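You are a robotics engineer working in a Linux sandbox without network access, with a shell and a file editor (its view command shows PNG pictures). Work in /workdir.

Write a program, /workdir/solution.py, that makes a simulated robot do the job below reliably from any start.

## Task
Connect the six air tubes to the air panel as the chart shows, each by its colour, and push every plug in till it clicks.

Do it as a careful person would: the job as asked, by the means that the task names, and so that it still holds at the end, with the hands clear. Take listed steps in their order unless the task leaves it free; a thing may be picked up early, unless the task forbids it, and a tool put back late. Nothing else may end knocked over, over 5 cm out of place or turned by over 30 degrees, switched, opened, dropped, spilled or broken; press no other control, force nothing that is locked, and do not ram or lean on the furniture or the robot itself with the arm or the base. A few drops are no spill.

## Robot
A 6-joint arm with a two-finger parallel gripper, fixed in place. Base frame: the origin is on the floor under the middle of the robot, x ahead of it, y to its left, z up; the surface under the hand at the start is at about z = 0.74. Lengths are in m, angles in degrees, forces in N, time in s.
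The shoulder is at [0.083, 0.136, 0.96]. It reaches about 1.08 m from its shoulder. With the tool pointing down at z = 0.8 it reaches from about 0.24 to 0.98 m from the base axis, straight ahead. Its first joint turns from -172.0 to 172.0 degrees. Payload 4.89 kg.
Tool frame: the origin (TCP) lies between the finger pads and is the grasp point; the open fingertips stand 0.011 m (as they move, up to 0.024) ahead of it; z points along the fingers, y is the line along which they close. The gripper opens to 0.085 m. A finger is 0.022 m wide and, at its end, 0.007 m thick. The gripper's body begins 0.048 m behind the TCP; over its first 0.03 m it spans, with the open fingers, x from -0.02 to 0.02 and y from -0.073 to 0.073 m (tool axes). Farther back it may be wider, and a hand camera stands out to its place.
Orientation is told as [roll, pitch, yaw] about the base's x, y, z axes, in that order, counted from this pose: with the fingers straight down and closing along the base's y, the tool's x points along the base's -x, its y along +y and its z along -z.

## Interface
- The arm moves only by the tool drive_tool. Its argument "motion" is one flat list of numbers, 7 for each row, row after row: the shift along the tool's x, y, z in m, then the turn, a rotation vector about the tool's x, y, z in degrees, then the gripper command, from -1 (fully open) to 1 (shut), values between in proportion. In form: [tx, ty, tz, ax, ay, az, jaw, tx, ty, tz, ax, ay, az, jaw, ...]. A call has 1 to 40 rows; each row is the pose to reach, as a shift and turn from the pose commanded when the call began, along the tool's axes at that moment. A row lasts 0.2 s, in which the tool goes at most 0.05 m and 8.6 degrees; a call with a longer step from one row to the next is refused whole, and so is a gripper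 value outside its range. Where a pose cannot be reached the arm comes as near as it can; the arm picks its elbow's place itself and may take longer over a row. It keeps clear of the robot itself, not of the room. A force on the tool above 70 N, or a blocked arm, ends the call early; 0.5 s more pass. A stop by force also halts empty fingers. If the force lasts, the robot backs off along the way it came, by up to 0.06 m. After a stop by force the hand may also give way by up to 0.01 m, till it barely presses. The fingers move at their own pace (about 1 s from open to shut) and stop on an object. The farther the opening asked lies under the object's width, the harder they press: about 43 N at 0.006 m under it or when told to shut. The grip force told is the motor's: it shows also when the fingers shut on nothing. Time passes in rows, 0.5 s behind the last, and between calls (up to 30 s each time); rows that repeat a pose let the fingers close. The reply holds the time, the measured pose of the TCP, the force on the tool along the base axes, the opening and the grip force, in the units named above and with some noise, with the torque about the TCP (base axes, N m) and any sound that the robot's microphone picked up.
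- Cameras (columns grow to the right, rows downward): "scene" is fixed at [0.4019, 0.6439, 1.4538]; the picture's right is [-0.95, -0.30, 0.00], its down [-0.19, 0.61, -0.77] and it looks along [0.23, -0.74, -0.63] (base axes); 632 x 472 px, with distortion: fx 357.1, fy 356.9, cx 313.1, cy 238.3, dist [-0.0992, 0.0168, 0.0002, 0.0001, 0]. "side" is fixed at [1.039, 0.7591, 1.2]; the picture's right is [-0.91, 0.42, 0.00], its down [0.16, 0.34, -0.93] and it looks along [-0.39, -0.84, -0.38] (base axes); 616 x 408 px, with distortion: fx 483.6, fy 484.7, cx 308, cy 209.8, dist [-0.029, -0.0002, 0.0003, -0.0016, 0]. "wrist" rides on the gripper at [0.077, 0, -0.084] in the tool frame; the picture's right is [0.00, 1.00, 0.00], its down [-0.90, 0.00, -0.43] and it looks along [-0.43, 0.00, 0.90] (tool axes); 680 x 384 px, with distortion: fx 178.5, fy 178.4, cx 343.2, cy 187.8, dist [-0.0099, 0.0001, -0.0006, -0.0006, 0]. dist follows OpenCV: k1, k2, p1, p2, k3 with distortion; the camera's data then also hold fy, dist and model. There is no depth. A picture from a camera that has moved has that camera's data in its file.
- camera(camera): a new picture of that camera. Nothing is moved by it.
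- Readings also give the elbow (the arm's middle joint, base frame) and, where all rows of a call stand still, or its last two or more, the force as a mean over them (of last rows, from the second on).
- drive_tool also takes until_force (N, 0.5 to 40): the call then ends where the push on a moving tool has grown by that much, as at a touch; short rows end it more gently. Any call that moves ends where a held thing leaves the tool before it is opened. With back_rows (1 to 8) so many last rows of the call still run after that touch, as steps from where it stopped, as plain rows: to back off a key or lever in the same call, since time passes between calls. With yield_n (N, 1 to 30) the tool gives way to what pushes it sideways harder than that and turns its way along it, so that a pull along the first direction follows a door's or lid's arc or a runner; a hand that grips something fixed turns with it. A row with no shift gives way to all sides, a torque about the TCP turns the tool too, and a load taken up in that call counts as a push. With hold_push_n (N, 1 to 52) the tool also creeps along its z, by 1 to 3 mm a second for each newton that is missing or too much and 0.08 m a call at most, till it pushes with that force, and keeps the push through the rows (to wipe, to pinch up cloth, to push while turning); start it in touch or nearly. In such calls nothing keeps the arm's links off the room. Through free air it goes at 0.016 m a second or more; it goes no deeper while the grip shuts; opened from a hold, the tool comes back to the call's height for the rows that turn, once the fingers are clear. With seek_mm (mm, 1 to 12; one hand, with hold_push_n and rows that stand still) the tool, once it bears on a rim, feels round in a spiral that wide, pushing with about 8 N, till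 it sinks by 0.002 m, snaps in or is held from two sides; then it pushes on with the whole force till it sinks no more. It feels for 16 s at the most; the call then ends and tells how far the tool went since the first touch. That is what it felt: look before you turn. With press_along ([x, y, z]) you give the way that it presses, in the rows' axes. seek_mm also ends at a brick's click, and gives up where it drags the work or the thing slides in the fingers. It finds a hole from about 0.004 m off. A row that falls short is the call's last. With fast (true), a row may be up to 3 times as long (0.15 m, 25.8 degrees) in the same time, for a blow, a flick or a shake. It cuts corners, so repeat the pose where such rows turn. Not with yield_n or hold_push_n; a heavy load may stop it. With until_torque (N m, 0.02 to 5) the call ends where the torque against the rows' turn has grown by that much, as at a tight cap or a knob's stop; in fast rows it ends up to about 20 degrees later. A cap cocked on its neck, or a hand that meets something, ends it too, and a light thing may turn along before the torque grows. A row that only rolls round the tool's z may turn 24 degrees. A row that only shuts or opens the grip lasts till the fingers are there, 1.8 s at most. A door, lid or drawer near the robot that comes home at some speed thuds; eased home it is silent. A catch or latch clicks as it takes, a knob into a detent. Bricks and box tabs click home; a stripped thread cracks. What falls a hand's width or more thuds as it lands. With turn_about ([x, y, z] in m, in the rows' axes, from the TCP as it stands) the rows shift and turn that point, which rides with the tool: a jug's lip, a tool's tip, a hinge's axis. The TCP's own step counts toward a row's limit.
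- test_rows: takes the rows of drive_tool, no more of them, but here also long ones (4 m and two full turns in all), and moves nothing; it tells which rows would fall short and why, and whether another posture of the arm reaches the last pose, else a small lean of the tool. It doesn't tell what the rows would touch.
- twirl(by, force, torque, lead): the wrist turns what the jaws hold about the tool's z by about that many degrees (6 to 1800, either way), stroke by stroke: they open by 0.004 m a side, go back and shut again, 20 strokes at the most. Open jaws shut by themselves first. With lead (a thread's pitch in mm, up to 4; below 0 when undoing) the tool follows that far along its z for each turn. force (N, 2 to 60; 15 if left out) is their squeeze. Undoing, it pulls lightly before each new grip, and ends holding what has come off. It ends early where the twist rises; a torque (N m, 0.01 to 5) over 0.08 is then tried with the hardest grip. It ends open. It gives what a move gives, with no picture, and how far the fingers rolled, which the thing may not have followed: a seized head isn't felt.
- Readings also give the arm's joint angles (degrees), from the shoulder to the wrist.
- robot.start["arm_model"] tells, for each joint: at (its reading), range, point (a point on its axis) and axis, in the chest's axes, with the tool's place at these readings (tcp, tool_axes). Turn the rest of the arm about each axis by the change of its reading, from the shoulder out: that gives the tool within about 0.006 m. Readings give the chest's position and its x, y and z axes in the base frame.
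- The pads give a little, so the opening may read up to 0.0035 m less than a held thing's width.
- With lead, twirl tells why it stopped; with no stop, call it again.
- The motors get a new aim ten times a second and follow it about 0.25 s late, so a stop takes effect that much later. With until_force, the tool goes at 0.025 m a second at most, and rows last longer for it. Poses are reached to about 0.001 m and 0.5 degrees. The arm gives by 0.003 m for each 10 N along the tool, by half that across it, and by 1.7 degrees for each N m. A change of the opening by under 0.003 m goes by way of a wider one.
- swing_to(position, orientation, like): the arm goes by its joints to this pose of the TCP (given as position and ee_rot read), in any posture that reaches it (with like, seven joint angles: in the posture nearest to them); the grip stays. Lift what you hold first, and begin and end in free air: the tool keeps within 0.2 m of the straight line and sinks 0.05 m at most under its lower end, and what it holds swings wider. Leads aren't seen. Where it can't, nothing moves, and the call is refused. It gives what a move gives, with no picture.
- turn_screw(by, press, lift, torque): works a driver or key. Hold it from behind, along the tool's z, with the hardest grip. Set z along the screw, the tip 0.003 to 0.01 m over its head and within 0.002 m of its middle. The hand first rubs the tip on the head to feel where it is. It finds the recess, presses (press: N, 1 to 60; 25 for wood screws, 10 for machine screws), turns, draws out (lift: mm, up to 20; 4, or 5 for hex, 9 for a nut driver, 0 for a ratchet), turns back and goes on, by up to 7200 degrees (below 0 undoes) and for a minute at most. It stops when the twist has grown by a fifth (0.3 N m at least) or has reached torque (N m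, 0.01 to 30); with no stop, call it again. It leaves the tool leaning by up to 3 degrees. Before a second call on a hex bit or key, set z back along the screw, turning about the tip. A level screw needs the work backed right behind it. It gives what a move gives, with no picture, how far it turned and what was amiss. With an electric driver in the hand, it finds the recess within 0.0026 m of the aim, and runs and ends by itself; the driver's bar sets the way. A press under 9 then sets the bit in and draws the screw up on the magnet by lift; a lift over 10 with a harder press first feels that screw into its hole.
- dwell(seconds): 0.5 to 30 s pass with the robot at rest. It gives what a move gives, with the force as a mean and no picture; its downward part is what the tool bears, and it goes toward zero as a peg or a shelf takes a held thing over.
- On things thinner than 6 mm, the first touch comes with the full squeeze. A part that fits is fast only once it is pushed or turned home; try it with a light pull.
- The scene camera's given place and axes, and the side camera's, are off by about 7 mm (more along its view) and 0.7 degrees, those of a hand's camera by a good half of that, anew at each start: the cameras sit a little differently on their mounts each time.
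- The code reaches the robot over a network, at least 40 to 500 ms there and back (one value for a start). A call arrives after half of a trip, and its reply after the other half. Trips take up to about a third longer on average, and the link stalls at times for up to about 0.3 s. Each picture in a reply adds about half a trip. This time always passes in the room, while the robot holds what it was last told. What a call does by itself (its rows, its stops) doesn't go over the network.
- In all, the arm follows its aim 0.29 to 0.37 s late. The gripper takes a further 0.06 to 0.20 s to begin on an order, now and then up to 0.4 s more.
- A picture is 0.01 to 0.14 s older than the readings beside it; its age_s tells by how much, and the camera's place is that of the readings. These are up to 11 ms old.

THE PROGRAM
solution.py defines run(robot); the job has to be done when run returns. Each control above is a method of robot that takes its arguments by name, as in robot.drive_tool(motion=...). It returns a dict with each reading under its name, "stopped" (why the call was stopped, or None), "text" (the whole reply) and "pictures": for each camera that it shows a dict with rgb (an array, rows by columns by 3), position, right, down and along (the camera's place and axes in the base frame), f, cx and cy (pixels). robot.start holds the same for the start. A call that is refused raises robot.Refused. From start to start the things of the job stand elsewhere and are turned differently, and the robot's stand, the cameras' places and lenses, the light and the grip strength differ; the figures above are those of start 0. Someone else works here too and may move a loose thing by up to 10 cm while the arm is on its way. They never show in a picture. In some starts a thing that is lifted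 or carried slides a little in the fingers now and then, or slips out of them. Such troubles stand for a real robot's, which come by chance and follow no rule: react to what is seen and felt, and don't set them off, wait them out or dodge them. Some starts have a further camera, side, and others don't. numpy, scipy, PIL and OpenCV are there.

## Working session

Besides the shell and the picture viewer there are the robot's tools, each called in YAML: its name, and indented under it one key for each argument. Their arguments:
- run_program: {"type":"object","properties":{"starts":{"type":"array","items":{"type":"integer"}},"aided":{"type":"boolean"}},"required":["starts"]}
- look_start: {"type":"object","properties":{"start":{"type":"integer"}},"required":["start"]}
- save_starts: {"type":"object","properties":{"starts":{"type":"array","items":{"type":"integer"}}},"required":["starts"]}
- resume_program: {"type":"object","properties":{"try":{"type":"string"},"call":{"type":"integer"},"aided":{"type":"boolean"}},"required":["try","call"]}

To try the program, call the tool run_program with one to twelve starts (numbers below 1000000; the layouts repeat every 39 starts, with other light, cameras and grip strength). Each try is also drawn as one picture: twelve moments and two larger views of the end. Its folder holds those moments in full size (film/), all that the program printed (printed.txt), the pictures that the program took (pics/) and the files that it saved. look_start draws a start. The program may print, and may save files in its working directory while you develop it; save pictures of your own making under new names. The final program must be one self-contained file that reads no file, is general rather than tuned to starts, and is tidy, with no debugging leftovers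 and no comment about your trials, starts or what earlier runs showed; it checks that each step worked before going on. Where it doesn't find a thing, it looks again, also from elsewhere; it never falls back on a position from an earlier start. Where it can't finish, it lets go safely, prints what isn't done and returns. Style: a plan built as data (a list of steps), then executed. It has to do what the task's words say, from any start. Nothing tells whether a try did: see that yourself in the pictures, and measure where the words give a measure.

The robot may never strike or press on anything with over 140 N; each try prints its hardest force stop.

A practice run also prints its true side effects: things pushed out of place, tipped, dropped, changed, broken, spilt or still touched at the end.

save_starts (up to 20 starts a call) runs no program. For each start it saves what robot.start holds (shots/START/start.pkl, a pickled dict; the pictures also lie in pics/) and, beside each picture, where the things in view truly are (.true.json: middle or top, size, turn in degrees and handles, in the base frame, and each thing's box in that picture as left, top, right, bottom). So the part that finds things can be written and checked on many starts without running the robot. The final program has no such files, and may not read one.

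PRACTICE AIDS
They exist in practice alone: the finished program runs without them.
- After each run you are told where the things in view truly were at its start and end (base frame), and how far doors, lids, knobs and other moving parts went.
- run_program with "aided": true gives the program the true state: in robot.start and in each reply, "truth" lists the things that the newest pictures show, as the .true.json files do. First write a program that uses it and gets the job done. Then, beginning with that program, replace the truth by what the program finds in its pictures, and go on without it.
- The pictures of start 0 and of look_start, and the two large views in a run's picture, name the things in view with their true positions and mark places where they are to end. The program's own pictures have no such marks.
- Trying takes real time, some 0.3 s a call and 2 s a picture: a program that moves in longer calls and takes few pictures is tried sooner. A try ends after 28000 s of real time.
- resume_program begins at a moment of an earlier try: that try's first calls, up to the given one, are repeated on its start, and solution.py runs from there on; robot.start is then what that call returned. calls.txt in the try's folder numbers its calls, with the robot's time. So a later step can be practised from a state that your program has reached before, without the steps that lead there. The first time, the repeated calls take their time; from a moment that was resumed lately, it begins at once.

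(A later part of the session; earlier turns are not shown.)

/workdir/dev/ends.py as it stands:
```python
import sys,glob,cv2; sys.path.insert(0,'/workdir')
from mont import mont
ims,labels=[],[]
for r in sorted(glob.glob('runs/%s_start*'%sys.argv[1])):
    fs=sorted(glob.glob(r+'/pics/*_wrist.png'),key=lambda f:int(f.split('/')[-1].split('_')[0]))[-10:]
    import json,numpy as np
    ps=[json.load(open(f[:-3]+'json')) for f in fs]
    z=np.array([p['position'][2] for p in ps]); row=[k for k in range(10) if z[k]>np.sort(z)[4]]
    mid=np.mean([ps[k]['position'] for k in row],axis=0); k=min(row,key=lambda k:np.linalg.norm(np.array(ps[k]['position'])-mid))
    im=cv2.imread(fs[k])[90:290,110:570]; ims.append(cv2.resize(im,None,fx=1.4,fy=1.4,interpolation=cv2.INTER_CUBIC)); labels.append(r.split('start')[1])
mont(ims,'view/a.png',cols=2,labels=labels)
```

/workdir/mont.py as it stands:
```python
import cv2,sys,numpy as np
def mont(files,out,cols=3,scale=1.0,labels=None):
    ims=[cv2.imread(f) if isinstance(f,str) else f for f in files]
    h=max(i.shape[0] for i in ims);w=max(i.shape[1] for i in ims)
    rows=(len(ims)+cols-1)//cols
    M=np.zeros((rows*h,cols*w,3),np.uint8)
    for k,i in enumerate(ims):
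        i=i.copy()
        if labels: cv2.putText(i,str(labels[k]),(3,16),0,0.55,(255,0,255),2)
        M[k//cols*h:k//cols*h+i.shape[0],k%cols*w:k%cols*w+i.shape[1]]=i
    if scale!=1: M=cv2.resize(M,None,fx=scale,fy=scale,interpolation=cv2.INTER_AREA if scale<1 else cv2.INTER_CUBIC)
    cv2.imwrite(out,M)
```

View /workdir/view/a.png

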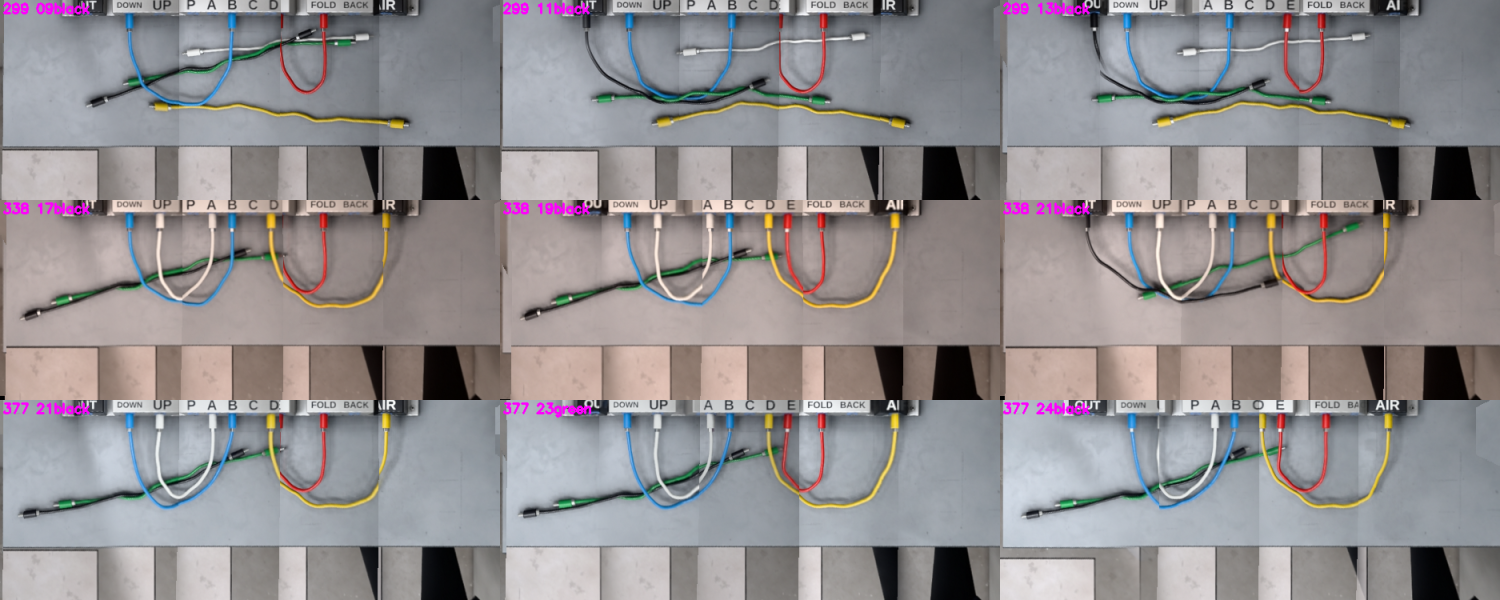

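```bash
cd /workdir && md5sum solution.py dev/final_048.py && wc solution.py && python3 dev/lint.py solution.py; ls runs | tail -5; python3 dev/ends.py 048; ls -la view/a.png
```

```text
9c7688a7123521f8f2dc5d5d53926aba  solution.py
9c7688a7123521f8f2dc5d5d53926aba  dev/final_048.py
 1422  9439 75768 solution.py
unused global run
048_start1048
048_start1061
048_start1080
048_start1105
048_start1118
-rw-r--r-- 1 agent agent 1749444 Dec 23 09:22 view/a.png
```

View /workdir/view/a.png

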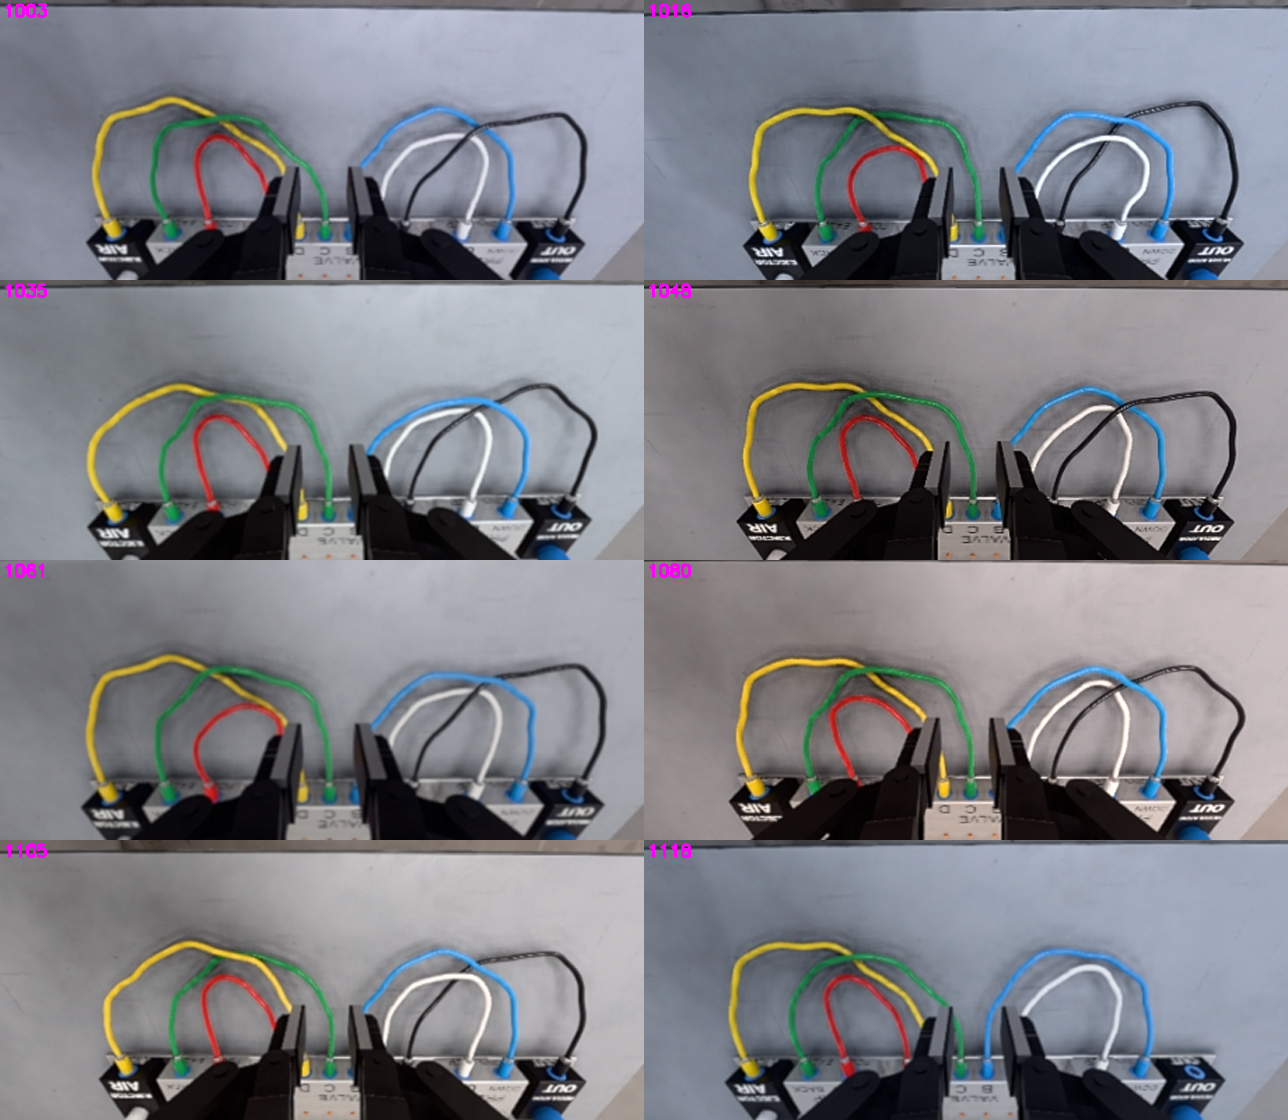

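```bash
cd /workdir && sed -n 1,480p solution.py
```

```text
"""Connects the six air tubes to the air panel as its chart shows."""
from collections import namedtuple
from contextlib import suppress
from functools import cached_property
from itertools import product

import cv2
import numpy as np
from scipy.optimize import least_squares
from scipy.sparse.csgraph import connected_components
from scipy.spatial import cKDTree
from scipy.spatial.transform import Rotation

# The panel: each port's place along the row, to the left of its middle as one faces it (m).
PORTS = {
    "REGULATOR OUT": 0.3, "PRESS DOWN": 0.2225, "PRESS UP": 0.1675,
    "VALVE P": 0.0875, "VALVE A": 0.0525, "VALVE B": 0.0175,
    "VALVE C": -0.0175, "VALVE D": -0.0525, "VALVE E": -0.0875,
    "FLAP FOLD": -0.1675, "FLAP BACK": -0.2225, "EJECTOR AIR": -0.3,
}
# The chart: each tube's left and right port.
CHART = {
    "black": ("REGULATOR OUT", "VALVE P"),
    "blue": ("PRESS DOWN", "VALVE B"),
    "white": ("PRESS UP", "VALVE A"),
    "red": ("VALVE E", "FLAP FOLD"),
    "green": ("VALVE C", "FLAP BACK"),
    "yellow": ("VALVE D", "EJECTOR AIR"),
}
ROW = np.array(list(PORTS.values()))
TABLE_Z = 0.74
TABLE_DEPTH = 0.273  # from the panel's face to the table's edge
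TABLE_ENDS = (-0.75, 0.48)  # to the left of the panel's middle
PORT_HEIGHT = 0.035
RING_RADII = (0.005, 0.010)

UP = np.array([0.0, 0.0, 1.0])
TOOL_DOWN = np.diag([-1.0, 1.0, -1.0])
FULL_OPENING = 0.085
BODY_X = 0.28  # with the tool less far ahead than this, the arm may meet the robot's body


class Trouble(Exception):
    """A step did not work."""


class Caught(Trouble):
    """The carried tube doesn't come along."""


# ---------------------------------------------------------------- geometry

def unit(v):
    return v / np.linalg.norm(v, axis=-1, keepdims=True)


def heading(yaw):
    return np.array([np.cos(np.radians(yaw)), np.sin(np.radians(yaw)), 0.0])


def yaw_of(v):
    return np.degrees(np.arctan2(v[1], v[0]))


def wrap(angle, about=0.0):
    return (angle - about + 180.0) % 360.0 - 180.0 + about


def tool_axes(angles):
    return Rotation.from_euler("xyz", angles, degrees=True).as_matrix() @ TOOL_DOWN


def handier(point):
    """The point shifted a little, on its level, towards where the arm moves most freely."""
    hub = 0.55 * heading(np.clip(yaw_of(point), -55, 55)) + point[2] * UP
    return point + 0.02 * (hub - point) / max(np.linalg.norm(hub - point), 0.02)


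class Panel:
    """The panel's frame: `middle` of the row of ports, `inward` through its face, `left` along it."""

    def __init__(self, middle, yaw):
        self.middle, self.yaw = np.array(middle, float), yaw
        self.inward, self.left = heading(yaw), heading(yaw + 90)
        self.table_z = self.middle[2] - PORT_HEIGHT

    def point(self, left, front, height):
        """The point so far to the left, in front of the face and over the table."""
        left, front, height = (np.asarray(v, float)[..., None] for v in (left, front, height))
        return self.middle + left * self.left - front * self.inward + (height - PORT_HEIGHT) * UP

    def local(self, point):
        d = np.asarray(point) - self.middle
        return np.stack([d @ self.left, -d @ self.inward, d[..., 2] + PORT_HEIGHT], -1)

    def port(self, name):
        return self.point(PORTS[name], 0.0, PORT_HEIGHT)

    def overhang(self, points):
        """How far the outermost of these points lies beyond the table's edges."""
        left, front, _ = self.local(points).T
        return np.max([TABLE_ENDS[0] - left, left - TABLE_ENDS[1], front - TABLE_DEPTH], initial=0.0)


class View:
    """A picture and its camera; `mount` corrects the camera's given place and axes."""

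    def __init__(self, picture, mount=np.zeros(6)):
        self.picture, self.rgb = picture, picture["rgb"]
        a, _, b = np.linalg.svd(np.array([picture[k] for k in ("right", "down", "along")], float).T)
        self.origin = np.array(picture["position"], float) + a @ b @ mount[:3]
        self.axes = a @ b @ Rotation.from_rotvec(mount[3:]).as_matrix()
        self.focal = np.array([picture["f"], picture.get("fy", picture["f"])])
        self.centre = np.array([picture["cx"], picture["cy"]])
        self.dist = np.array(picture.get("dist", np.zeros(5)), float)

    def project(self, points):
        """Pixels of points; those behind or far beside the camera land outside the picture."""
        kind = np.asarray(points).dtype
        q = (points - self.origin.astype(kind)) @ self.axes.astype(kind)
        depth = np.maximum(q[..., 2], 1e-3)
        x, y = q[..., 0] / depth, q[..., 1] / depth
        k1, k2, p1, p2, k3 = self.dist.astype(kind)
        r = np.minimum(x * x + y * y, 5.5)
        gain = 1 + r * (k1 + r * (k2 + r * k3))
        u = x * gain + 2 * p1 * x * y + p2 * r + 2 * p2 * np.minimum(x * x, r)
        v = y * gain + 2 * p2 * x * y + p1 * r + 2 * p1 * np.minimum(y * y, r)
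        return np.stack([u, v], -1) * self.focal.astype(kind) + self.centre.astype(kind)

    def sample(self, image, points, outside=0.0):
        """The image's values where a 2-D array of points is seen."""
        pixels = np.clip(self.project(points), -99, 9999).astype(np.float32)
        return cv2.remap(image, pixels[..., 0], pixels[..., 1], cv2.INTER_LINEAR,
                         borderMode=cv2.BORDER_CONSTANT, borderValue=(outside,) * 4)

    def pick(self, image, points):
        """The image's pixels in which a list of points is seen; 0 outside the picture."""
        column, row = np.rint(np.clip(self.project(points), -1, 9999)).astype(np.int32).T
        inside = (column >= 0) & (column < image.shape[1]) & (row >= 0) & (row < image.shape[0])
        values = np.zeros((len(points),) + image.shape[2:], image.dtype)
        values[inside] = image[row[inside], column[inside]]
        return values


# ---------------------------------------------------------------- the arm

class Arm:
    """Moves the tool. Poses are a position and [roll, pitch, yaw], with the yaw counted on past 180."""

    def __init__(self, robot):
        self.robot, self.model = robot, robot.start["arm_model"]
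        self.opening = FULL_OPENING
        self.mount = np.zeros(6)
        self.angles = np.zeros(3)
        self.sounds, self.tested = [], {}
        self.read(robot.start)
        self.chest = np.array(robot.start["chest position"])
        self.chest_axes = np.array(robot.start["chest axes"]).T

    def read(self, reply):
        self.stopped = reply.get("stopped") or "out of reach" * ("out of reach" in reply["text"])
        self.sounds.append(str(reply.get("heard") or ""))
        self.position = np.array(reply["position"], float)
        self.angles = wrap(np.array(reply["ee_rot"], float), self.angles)
        self.axes = tool_axes(self.angles)
        self.force = np.array(reply.get("mean force", reply["force"]), float)
        self.width = reply["grip_width"]

    def heard(self, sound, since=0):
        """How many calls since that mark (a length of `sounds`) brought this sound."""
        return sum(sound in text for text in self.sounds[since:])

    def rows(self, poses, origin, axes):
        """The poses as rows of a call that begins with the tool at `origin`, with these axes."""
        jaw, rows = np.clip(1 - 2 * self.opening / FULL_OPENING, -1, 1), []
        for position, angles in poses:
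            turn = Rotation.from_matrix(axes.T @ tool_axes(angles)).as_rotvec(degrees=True)
            rows += [*(position - origin) @ axes, *turn, jaw]
        return [float(v) for v in rows]

    def reaches(self, position, angles):
        """Whether the arm can take this pose."""
        if not self.joints_allow(position, angles):
            return False
        if position[0] > BODY_X:
            return True
        key = (*np.rint(position / 0.008), *np.rint(np.divide(angles, 5)))
        if key not in self.tested:
            way = [(self.position + share * (position - self.position), self.angles + share * (angles - self.angles))
                   for share in (0.25, 0.5, 0.75, 1)]
            reply = self.robot.test_rows(motion=self.rows(way, self.position, self.axes))
            self.tested[key] = "fall short" not in reply["text"]
        return self.tested[key]

    def joints_allow(self, position, angles):
        """Whether the joints take this pose with room to spare (inverse kinematics on the arm's model)."""
        model = self.model
        target = (position - self.chest) @ self.chest_axes
        goal = self.chest_axes.T @ tool_axes(angles)
        axes, points, rest = (np.array(model[k], float) for k in ("axis", "point", "at"))
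        low, high = np.array(model["range"], float).T
        spare = np.where(high > low, 4.0, 0.0)
        spare[3] = 16.0
        joints = np.array([yaw_of(target) - 12, 35.0, 0.0, 80.0, 115.0, 90.0, 0.0])
        joints[6] = joints[0] - angles[2]
        for _ in range(25):
            turn, shift, lines = np.eye(3), np.zeros(3), []
            steps = Rotation.from_rotvec(axes * np.radians(joints - rest)[:, None]).as_matrix()
            for axis, point, step in zip(axes, points, steps):
                lines.append((turn @ axis, turn @ point + shift))
                turn, shift = turn @ step, shift + turn @ (point - step @ point)
            tcp = turn @ model["tcp"] + shift
            twist = Rotation.from_matrix(goal @ (turn @ np.transpose(model["tool_axes"])).T).as_rotvec()
            error = np.r_[target - tcp, 0.3 * twist]
            if np.linalg.norm(error) < 5e-4:
                return True
            spin, through = np.array(lines).transpose(1, 0, 2)
            jacobian = np.c_[np.cross(spin, tcp - through), 0.3 * spin].T
            change = np.linalg.solve(jacobian.T @ jacobian + 1e-4 * np.eye(7), jacobian.T @ error)
            joints = np.clip(joints + np.clip(np.degrees(change), -20, 20), low + spare, high - spare)
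        return False

    def drive(self, poses, **options):
        """Runs one row for each pose, in as many calls as that takes; False if it was stopped."""
        origin, axes = self.position, self.axes
        for first in range(0, len(poses), 40):
            part = poses[first:first + 40]
            try:
                reply = self.robot.drive_tool(motion=self.rows(part, origin, axes), **options)
            except self.robot.Refused as refusal:
                raise Trouble(f"a move was refused: {refusal}") from refusal
            origin, self.angles = part[-1][0], np.array(part[-1][1], float)
            axes = tool_axes(self.angles)
            self.read(reply)
            if self.stopped:
                return False
        return True

    def follow(self, waypoints, step=0.04, turn=7.5, rest=1, **options):
        """Goes through the waypoints in straight lines and stays `rest` rows at the last."""
        poses = [(self.position, self.angles)]
        for position, angles in waypoints:
            start, begin = poses[-1]
            swing = np.asarray(angles) - begin
            degrees = np.hypot(swing[1], abs(swing[0]) + abs(swing[2]))
            count = max(1, int(np.ceil(max(np.linalg.norm(position - start) / step, degrees / turn))))
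            poses += [(start + (position - start) * k / count, begin + swing * k / count)
                      for k in range(1, count + 1)]
        return self.drive(poses[1:] + poses[-1:] * rest, **options)

    def move(self, position, angles=None, **options):
        return self.follow([(position, self.angles if angles is None else angles)], **options)

    def shift(self, by, **options):
        return self.move(self.position + by, **options)

    def grip(self, opening):
        self.opening = opening
        self.drive([(self.position, self.angles)])

    def look(self):
        reply = self.robot.camera(camera="wrist")
        self.sounds.append(str(reply.get("heard") or ""))
        return View(reply["pictures"]["wrist"], self.mount)

    def within_reach(self, position, angles):
        """This place, or the nearest on its level at which the arm can hold the tool at these angles."""
        place = position
        for _ in range(20):
            if self.reaches(place, angles):
                return place
            place = handier(place)
        return position

    def look_from(self, position, angles):
        self.move(self.within_reach(position, angles), angles, rest=2)
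        return self.look()


# ---------------------------------------------------------------- finding the panel

def balanced(rgb):
    """The picture without its colour cast; most of the room is grey."""
    image = rgb.astype(np.float32)
    pixels = image[::4, ::4].reshape(-1, 3)
    grey = np.median(pixels[(pixels.min(1) > 40) & (pixels.max(1) < 250)], axis=0)
    return image * (grey.mean() / grey).astype(np.float32)


def blueness(rgb):
    image = balanced(rgb)
    return np.clip(image[..., 2] - image[..., 0], 0, None)


def floor_plan(middle, half, cell, z):
    """A square of points at height z."""
    y, x = np.meshgrid(*[np.arange(-half, half, cell)] * 2, indexing="ij")
    return np.stack([middle[0] + x, middle[1] + y, np.full_like(x, z)], -1)


def guess_panel(views):
    """A rough panel from where the pictures agree on the red, green and yellow tubes before it."""
    grid = floor_plan((0.3, 0.0), 1.0, 0.004, TABLE_Z + 0.005)
    votes = np.zeros(grid.shape[:2] + (3,))
    for view in views:
        r, g, b = np.moveaxis(balanced(view.rgb), -1, 0)
        tints = np.stack([r - np.maximum(g, b), g - np.maximum(r, b), np.minimum(r, g) - b], -1)
        strong = (tints > np.array([0.4, 0.2, 0.3]) * (np.maximum(r, g) + 25)[..., None]).astype(np.float32)
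        votes += cv2.dilate(view.sample(strong, grid), np.ones((7, 7))) > 0.3
    votes[np.hypot(grid[..., 0], grid[..., 1]) > 1.15] = 0
    weight = (votes >= max(1, min(2, votes.max()))).sum(-1).astype(np.float32)
    if weight.sum() < 50:
        return None
    crowd = cv2.GaussianBlur(weight, (0, 0), 25)
    peak = grid[np.unravel_index(crowd.argmax(), crowd.shape)]
    points = grid[(weight > 0) & (np.linalg.norm(grid - peak, axis=-1) < 0.35)]
    middle = points.mean(0)
    across = np.r_[np.linalg.eigh(np.cov(points[:, :2].T))[1][:, 0], 0.0]
    across *= np.sign(across @ middle)
    return Panel(np.r_[middle[:2], TABLE_Z + PORT_HEIGHT] + 0.11 * across, yaw_of(across))


def match_panel(view, guess):
    """The panel whose row of blue rings fits the picture best, and how many rings are seen there."""
    cell, blue = 0.003, blueness(view.rgb)
    front, left = np.meshgrid(np.arange(-0.3, 0.3, cell), np.arange(-0.6, 0.6, cell), indexing="ij")
    best = (-1.0, None)
    for yaw in guess.yaw + np.arange(-60, 60.1, 1.0):
        frame = Panel(guess.middle, yaw)
        plan = cv2.blur(view.sample(blue, frame.point(left, front, PORT_HEIGHT)), (3, 3))
        spots = np.clip((plan - np.maximum(np.roll(plan, 6, 1), np.roll(plan, -6, 1))) / 15, 0, 1)
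        score = cv2.blur(sum(np.roll(spots, -round(u / cell), 1) for u in ROW), (2, 2), anchor=(0, 0))
        at = np.unravel_index(score.argmax(), score.shape)
        if score[at] > best[0]:
            best = (score[at], Panel(frame.point(left[at] + cell / 2, front[at] + cell / 2, PORT_HEIGHT), yaw))
    return best[1], best[0]


def find_rings(view, panel, reach):
    """(port number, pixel) of each whole ring that is seen within `reach` of where it should be."""
    cell, blue, found = 0.0005, blueness(view.rgb), []
    radius = cell * np.hypot(*np.mgrid[-27:28, -27:28])
    pattern = cv2.GaussianBlur(((radius > RING_RADII[0]) & (radius < RING_RADII[1])).astype(np.float32), (0, 0), 2)
    span = round(reach / cell)
    up, left = cell * np.mgrid[-27 - span:28 + span, -27 - span:28 + span]
    for number, u in enumerate(ROW):
        ray = panel.point(u, 0, PORT_HEIGHT) - view.origin
        if ray @ panel.inward < 0.33 * np.linalg.norm(ray):
            continue
        patch = view.sample(blue, panel.point(u + left, 0, PORT_HEIGHT + up))
        match = cv2.matchTemplate(patch, pattern, cv2.TM_CCOEFF_NORMED)
        i, j = np.unravel_index(match.argmax(), match.shape)
        if match[i, j] < 0.72 or patch.max() < 15 or not (0 < i < 2 * span and 0 < j < 2 * span):
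            continue
        di, dj = ((a - c) / (2 * (a - 2 * b + c)) for a, b, c in (match[i - 1:i + 2, j], match[i, j - 1:j + 2]))
        centre = panel.point(u + (j + dj - span) * cell, 0, PORT_HEIGHT + (i + di - span) * cell)
        found.append((number, view.project(centre)))
    return found


def fit_panel(pictures, panel, mount, reach):
    """Fits the panel and the hand camera's mount to the rings; also gives each ring's error in pixels."""
    rings = [find_rings(View(picture, mount), panel, reach) for picture in pictures]
    seen = [(picture, *map(np.array, zip(*found))) for picture, found in zip(pictures, rings) if found]
    if not seen:
        raise Trouble("no ports are seen")
    usual = np.r_[np.zeros(6), TABLE_Z + PORT_HEIGHT]
    spread = np.array([0.006, 0.006, 0.008, 0.01, 0.01, 0.01, 0.01])

    def errors(x):
        ports = Panel(x[6:9], x[9]).point(ROW, 0, PORT_HEIGHT)
        pixels = [(View(picture, x[:6]).project(ports[numbers]) - at).ravel() for picture, numbers, at in seen]
        return np.concatenate(pixels + [0.2 * (np.r_[x[:6], x[8]] - usual) / spread])

    fit = least_squares(errors, np.r_[mount, panel.middle, panel.yaw], loss="soft_l1", f_scale=0.3,
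                        x_scale=[1e-3] * 9 + [0.1])
    return Panel(fit.x[6:9], fit.x[9]), fit.x[:6], np.hypot(*fit.fun[:-7].reshape(-1, 2).T)


def sightings(arm, views):
    """Looks from one place after another and yields the panel, to a centimetre, whenever it is seen."""
    high = max(arm.position[2], TABLE_Z + 0.34)
    bearings = [0, -45, 45, -90, 90]
    places = [(0, 0.22, 0), (0.12, 0.25, -20), (-0.12, 0.25, 20), (0, 0.3, 45), (0, 0.3, -45)]
    while bearings and places:
        guess = guess_panel(views)
        if guess is None:
            bearing = bearings.pop(0)
            views.append(arm.look_from(0.5 * heading(bearing) + high * UP, (0, 0, bearing)))
            continue
        left, front, turn = places.pop(0)
        spot, angles = guess.point(left, front, 0.2), (0, -5, guess.yaw + turn)
        arm.move(np.r_[spot[:2], max(arm.position[2], spot[2])], angles, rest=0)
        views.append(arm.look_from(spot, angles))
        panel, rings = match_panel(views[-1], guess)
        if rings >= 6.5:
            panel, rings = match_panel(arm.look_from(panel.point(0, 0.14, 0.14), (0, -30, panel.yaw)), panel)
            if rings >= 9.0:
                yield panel


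def calibrate(arm, panel):
    """Measures the panel and the hand camera's mount together, from views at many angles."""
    # left, front, height, roll, pitch, turn
    stations = [(0.0, 0.13, 0.13, 0, -30, 0), (0.17, 0.1, 0.13, 15, -20, 35), (0.2, 0.09, 0.12, 0, 0, -30),
                (0.05, 0.15, 0.13, 0, 0, -80), (-0.2, 0.1, 0.13, -15, -20, -35), (-0.2, 0.09, 0.12, 0, 0, 30),
                (-0.05, 0.15, 0.13, 0, 0, 80)]
    pictures, mount = [], np.zeros(6)
    for extra in (0.0, 0.03, -0.03):
        for left, front, height, roll, pitch, turn in stations:
            view = arm.look_from(panel.point(left + extra, front, height), (roll, pitch, panel.yaw + turn))
            pictures.append(view.picture)
            panel, mount, errors = fit_panel(pictures, panel, mount, 0.016)
        for reach in (0.006, 0.003):
            panel, mount, errors = fit_panel(pictures, panel, mount, reach)
        if (errors < 0.6).sum() >= 28 and np.median(errors) < 0.4:
            return panel, mount
    raise Trouble("the ports can't be measured")


def find_panel(arm, views):
    """The measured panel; the arm's camera is calibrated on the way."""
    for sighting in sightings(arm, views):
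        with suppress(Trouble):
            panel, arm.mount = calibrate(arm, sighting)
            return panel
    raise Trouble("the panel's ports are not found")


# ---------------------------------------------------------------- seeing the tubes

COLOURS = list(CHART)
TUBE_RADIUS, SLEEVE_RADIUS, TIP_END = 0.003, 0.007, 0.025
SEATED = 0.013  # from the panel's face to the middle of a seated plug's sleeve
LOOK_OPENING = 0.024
# What the hand camera sees of the gripper: the fingers and the body, in tool axes, one side of each.
GRIPPER_OUTLINES = [[(0.013, 0.022, 0.027), (0.013, 0.026, -0.02), (-0.013, 0.024, 0.027)],
                    [(0.016, 0.03, -0.012), (0.021, 0.062, -0.05), (0.02, 0.07, -0.075)]]
# How well a plug in plain view fits the pattern; black and white stand out less from the table.
CLEAR_FIT = {"black": 0.75, "white": 0.72, "blue": 0.87, "red": 0.87, "green": 0.87, "yellow": 0.87}

# A plug or a stretch of tube: its middle, the way to the tip and how well it fits the pictures.
Piece = namedtuple("Piece", "colour centre axis fit")


def frame_of(piece):
    """Level axes, as rows: the way that this piece points, its left and up."""
    return np.array([heading(yaw_of(piece.axis)), heading(yaw_of(piece.axis) + 90), UP])


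def ramp(value, low, high):
    return np.clip((value - low) / (high - low), 0, 1)


def disc(size):
    return cv2.getStructuringElement(cv2.MORPH_ELLIPSE, (int(size) | 1,) * 2)


class Sight:
    """A hand camera's picture as maps (0 to 255): how much each pixel is of each tube's colour."""

    def __init__(self, view, panel, tool_position, tool_axes_now):
        self.view, self.panel, self.layers = view, panel, {}
        raw = view.rgb.astype(np.float32)
        self.open = np.full(raw.shape[:2], 255, np.uint8)
        for outline in GRIPPER_OUTLINES:
            corners = np.r_[outline, np.multiply(outline, (1, -1, 1))] @ tool_axes_now.T + tool_position
            cv2.fillConvexPoly(self.open, cv2.convexHull(view.project(corners).astype(np.int32)), 0)
        self.open = np.minimum.accumulate(self.open)
        left, front = np.meshgrid(np.arange(-0.4, 0.4, 0.005), np.arange(0.02, 0.23, 0.005))
        table = view.sample(np.dstack([view.rgb, self.open]), panel.point(left, front, 0)).reshape(-1, 4)
        table = table[table[:, 3] == 255, :3]
        table = np.median(table if len(table) > 50 else raw.reshape(-1, 3), axis=0).astype(np.float32) + 1
        r, g, b = cv2.split(raw / table)
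        most, least = np.maximum(np.maximum(r, g), b), np.minimum(np.minimum(r, g), b)
        sleeve = min(2 * SLEEVE_RADIUS * view.focal[0] / max(view.origin[2] - panel.table_z, 0.05), 20)
        ground = cv2.medianBlur(np.uint8(np.clip(g, 0.3, 2.0) * 100), int(4 * sleeve) | 1).astype(np.float32) / 100
        light = np.minimum(ground, cv2.morphologyEx(most, cv2.MORPH_CLOSE, disc(2.4 * sleeve))) + 0.02
        dim = np.maximum(np.minimum(cv2.dilate(ground, disc(3 * sleeve)), 1.08), ground)
        dim = np.maximum(dim, cv2.morphologyEx(least, cv2.MORPH_OPEN, disc(2.4 * sleeve)))
```

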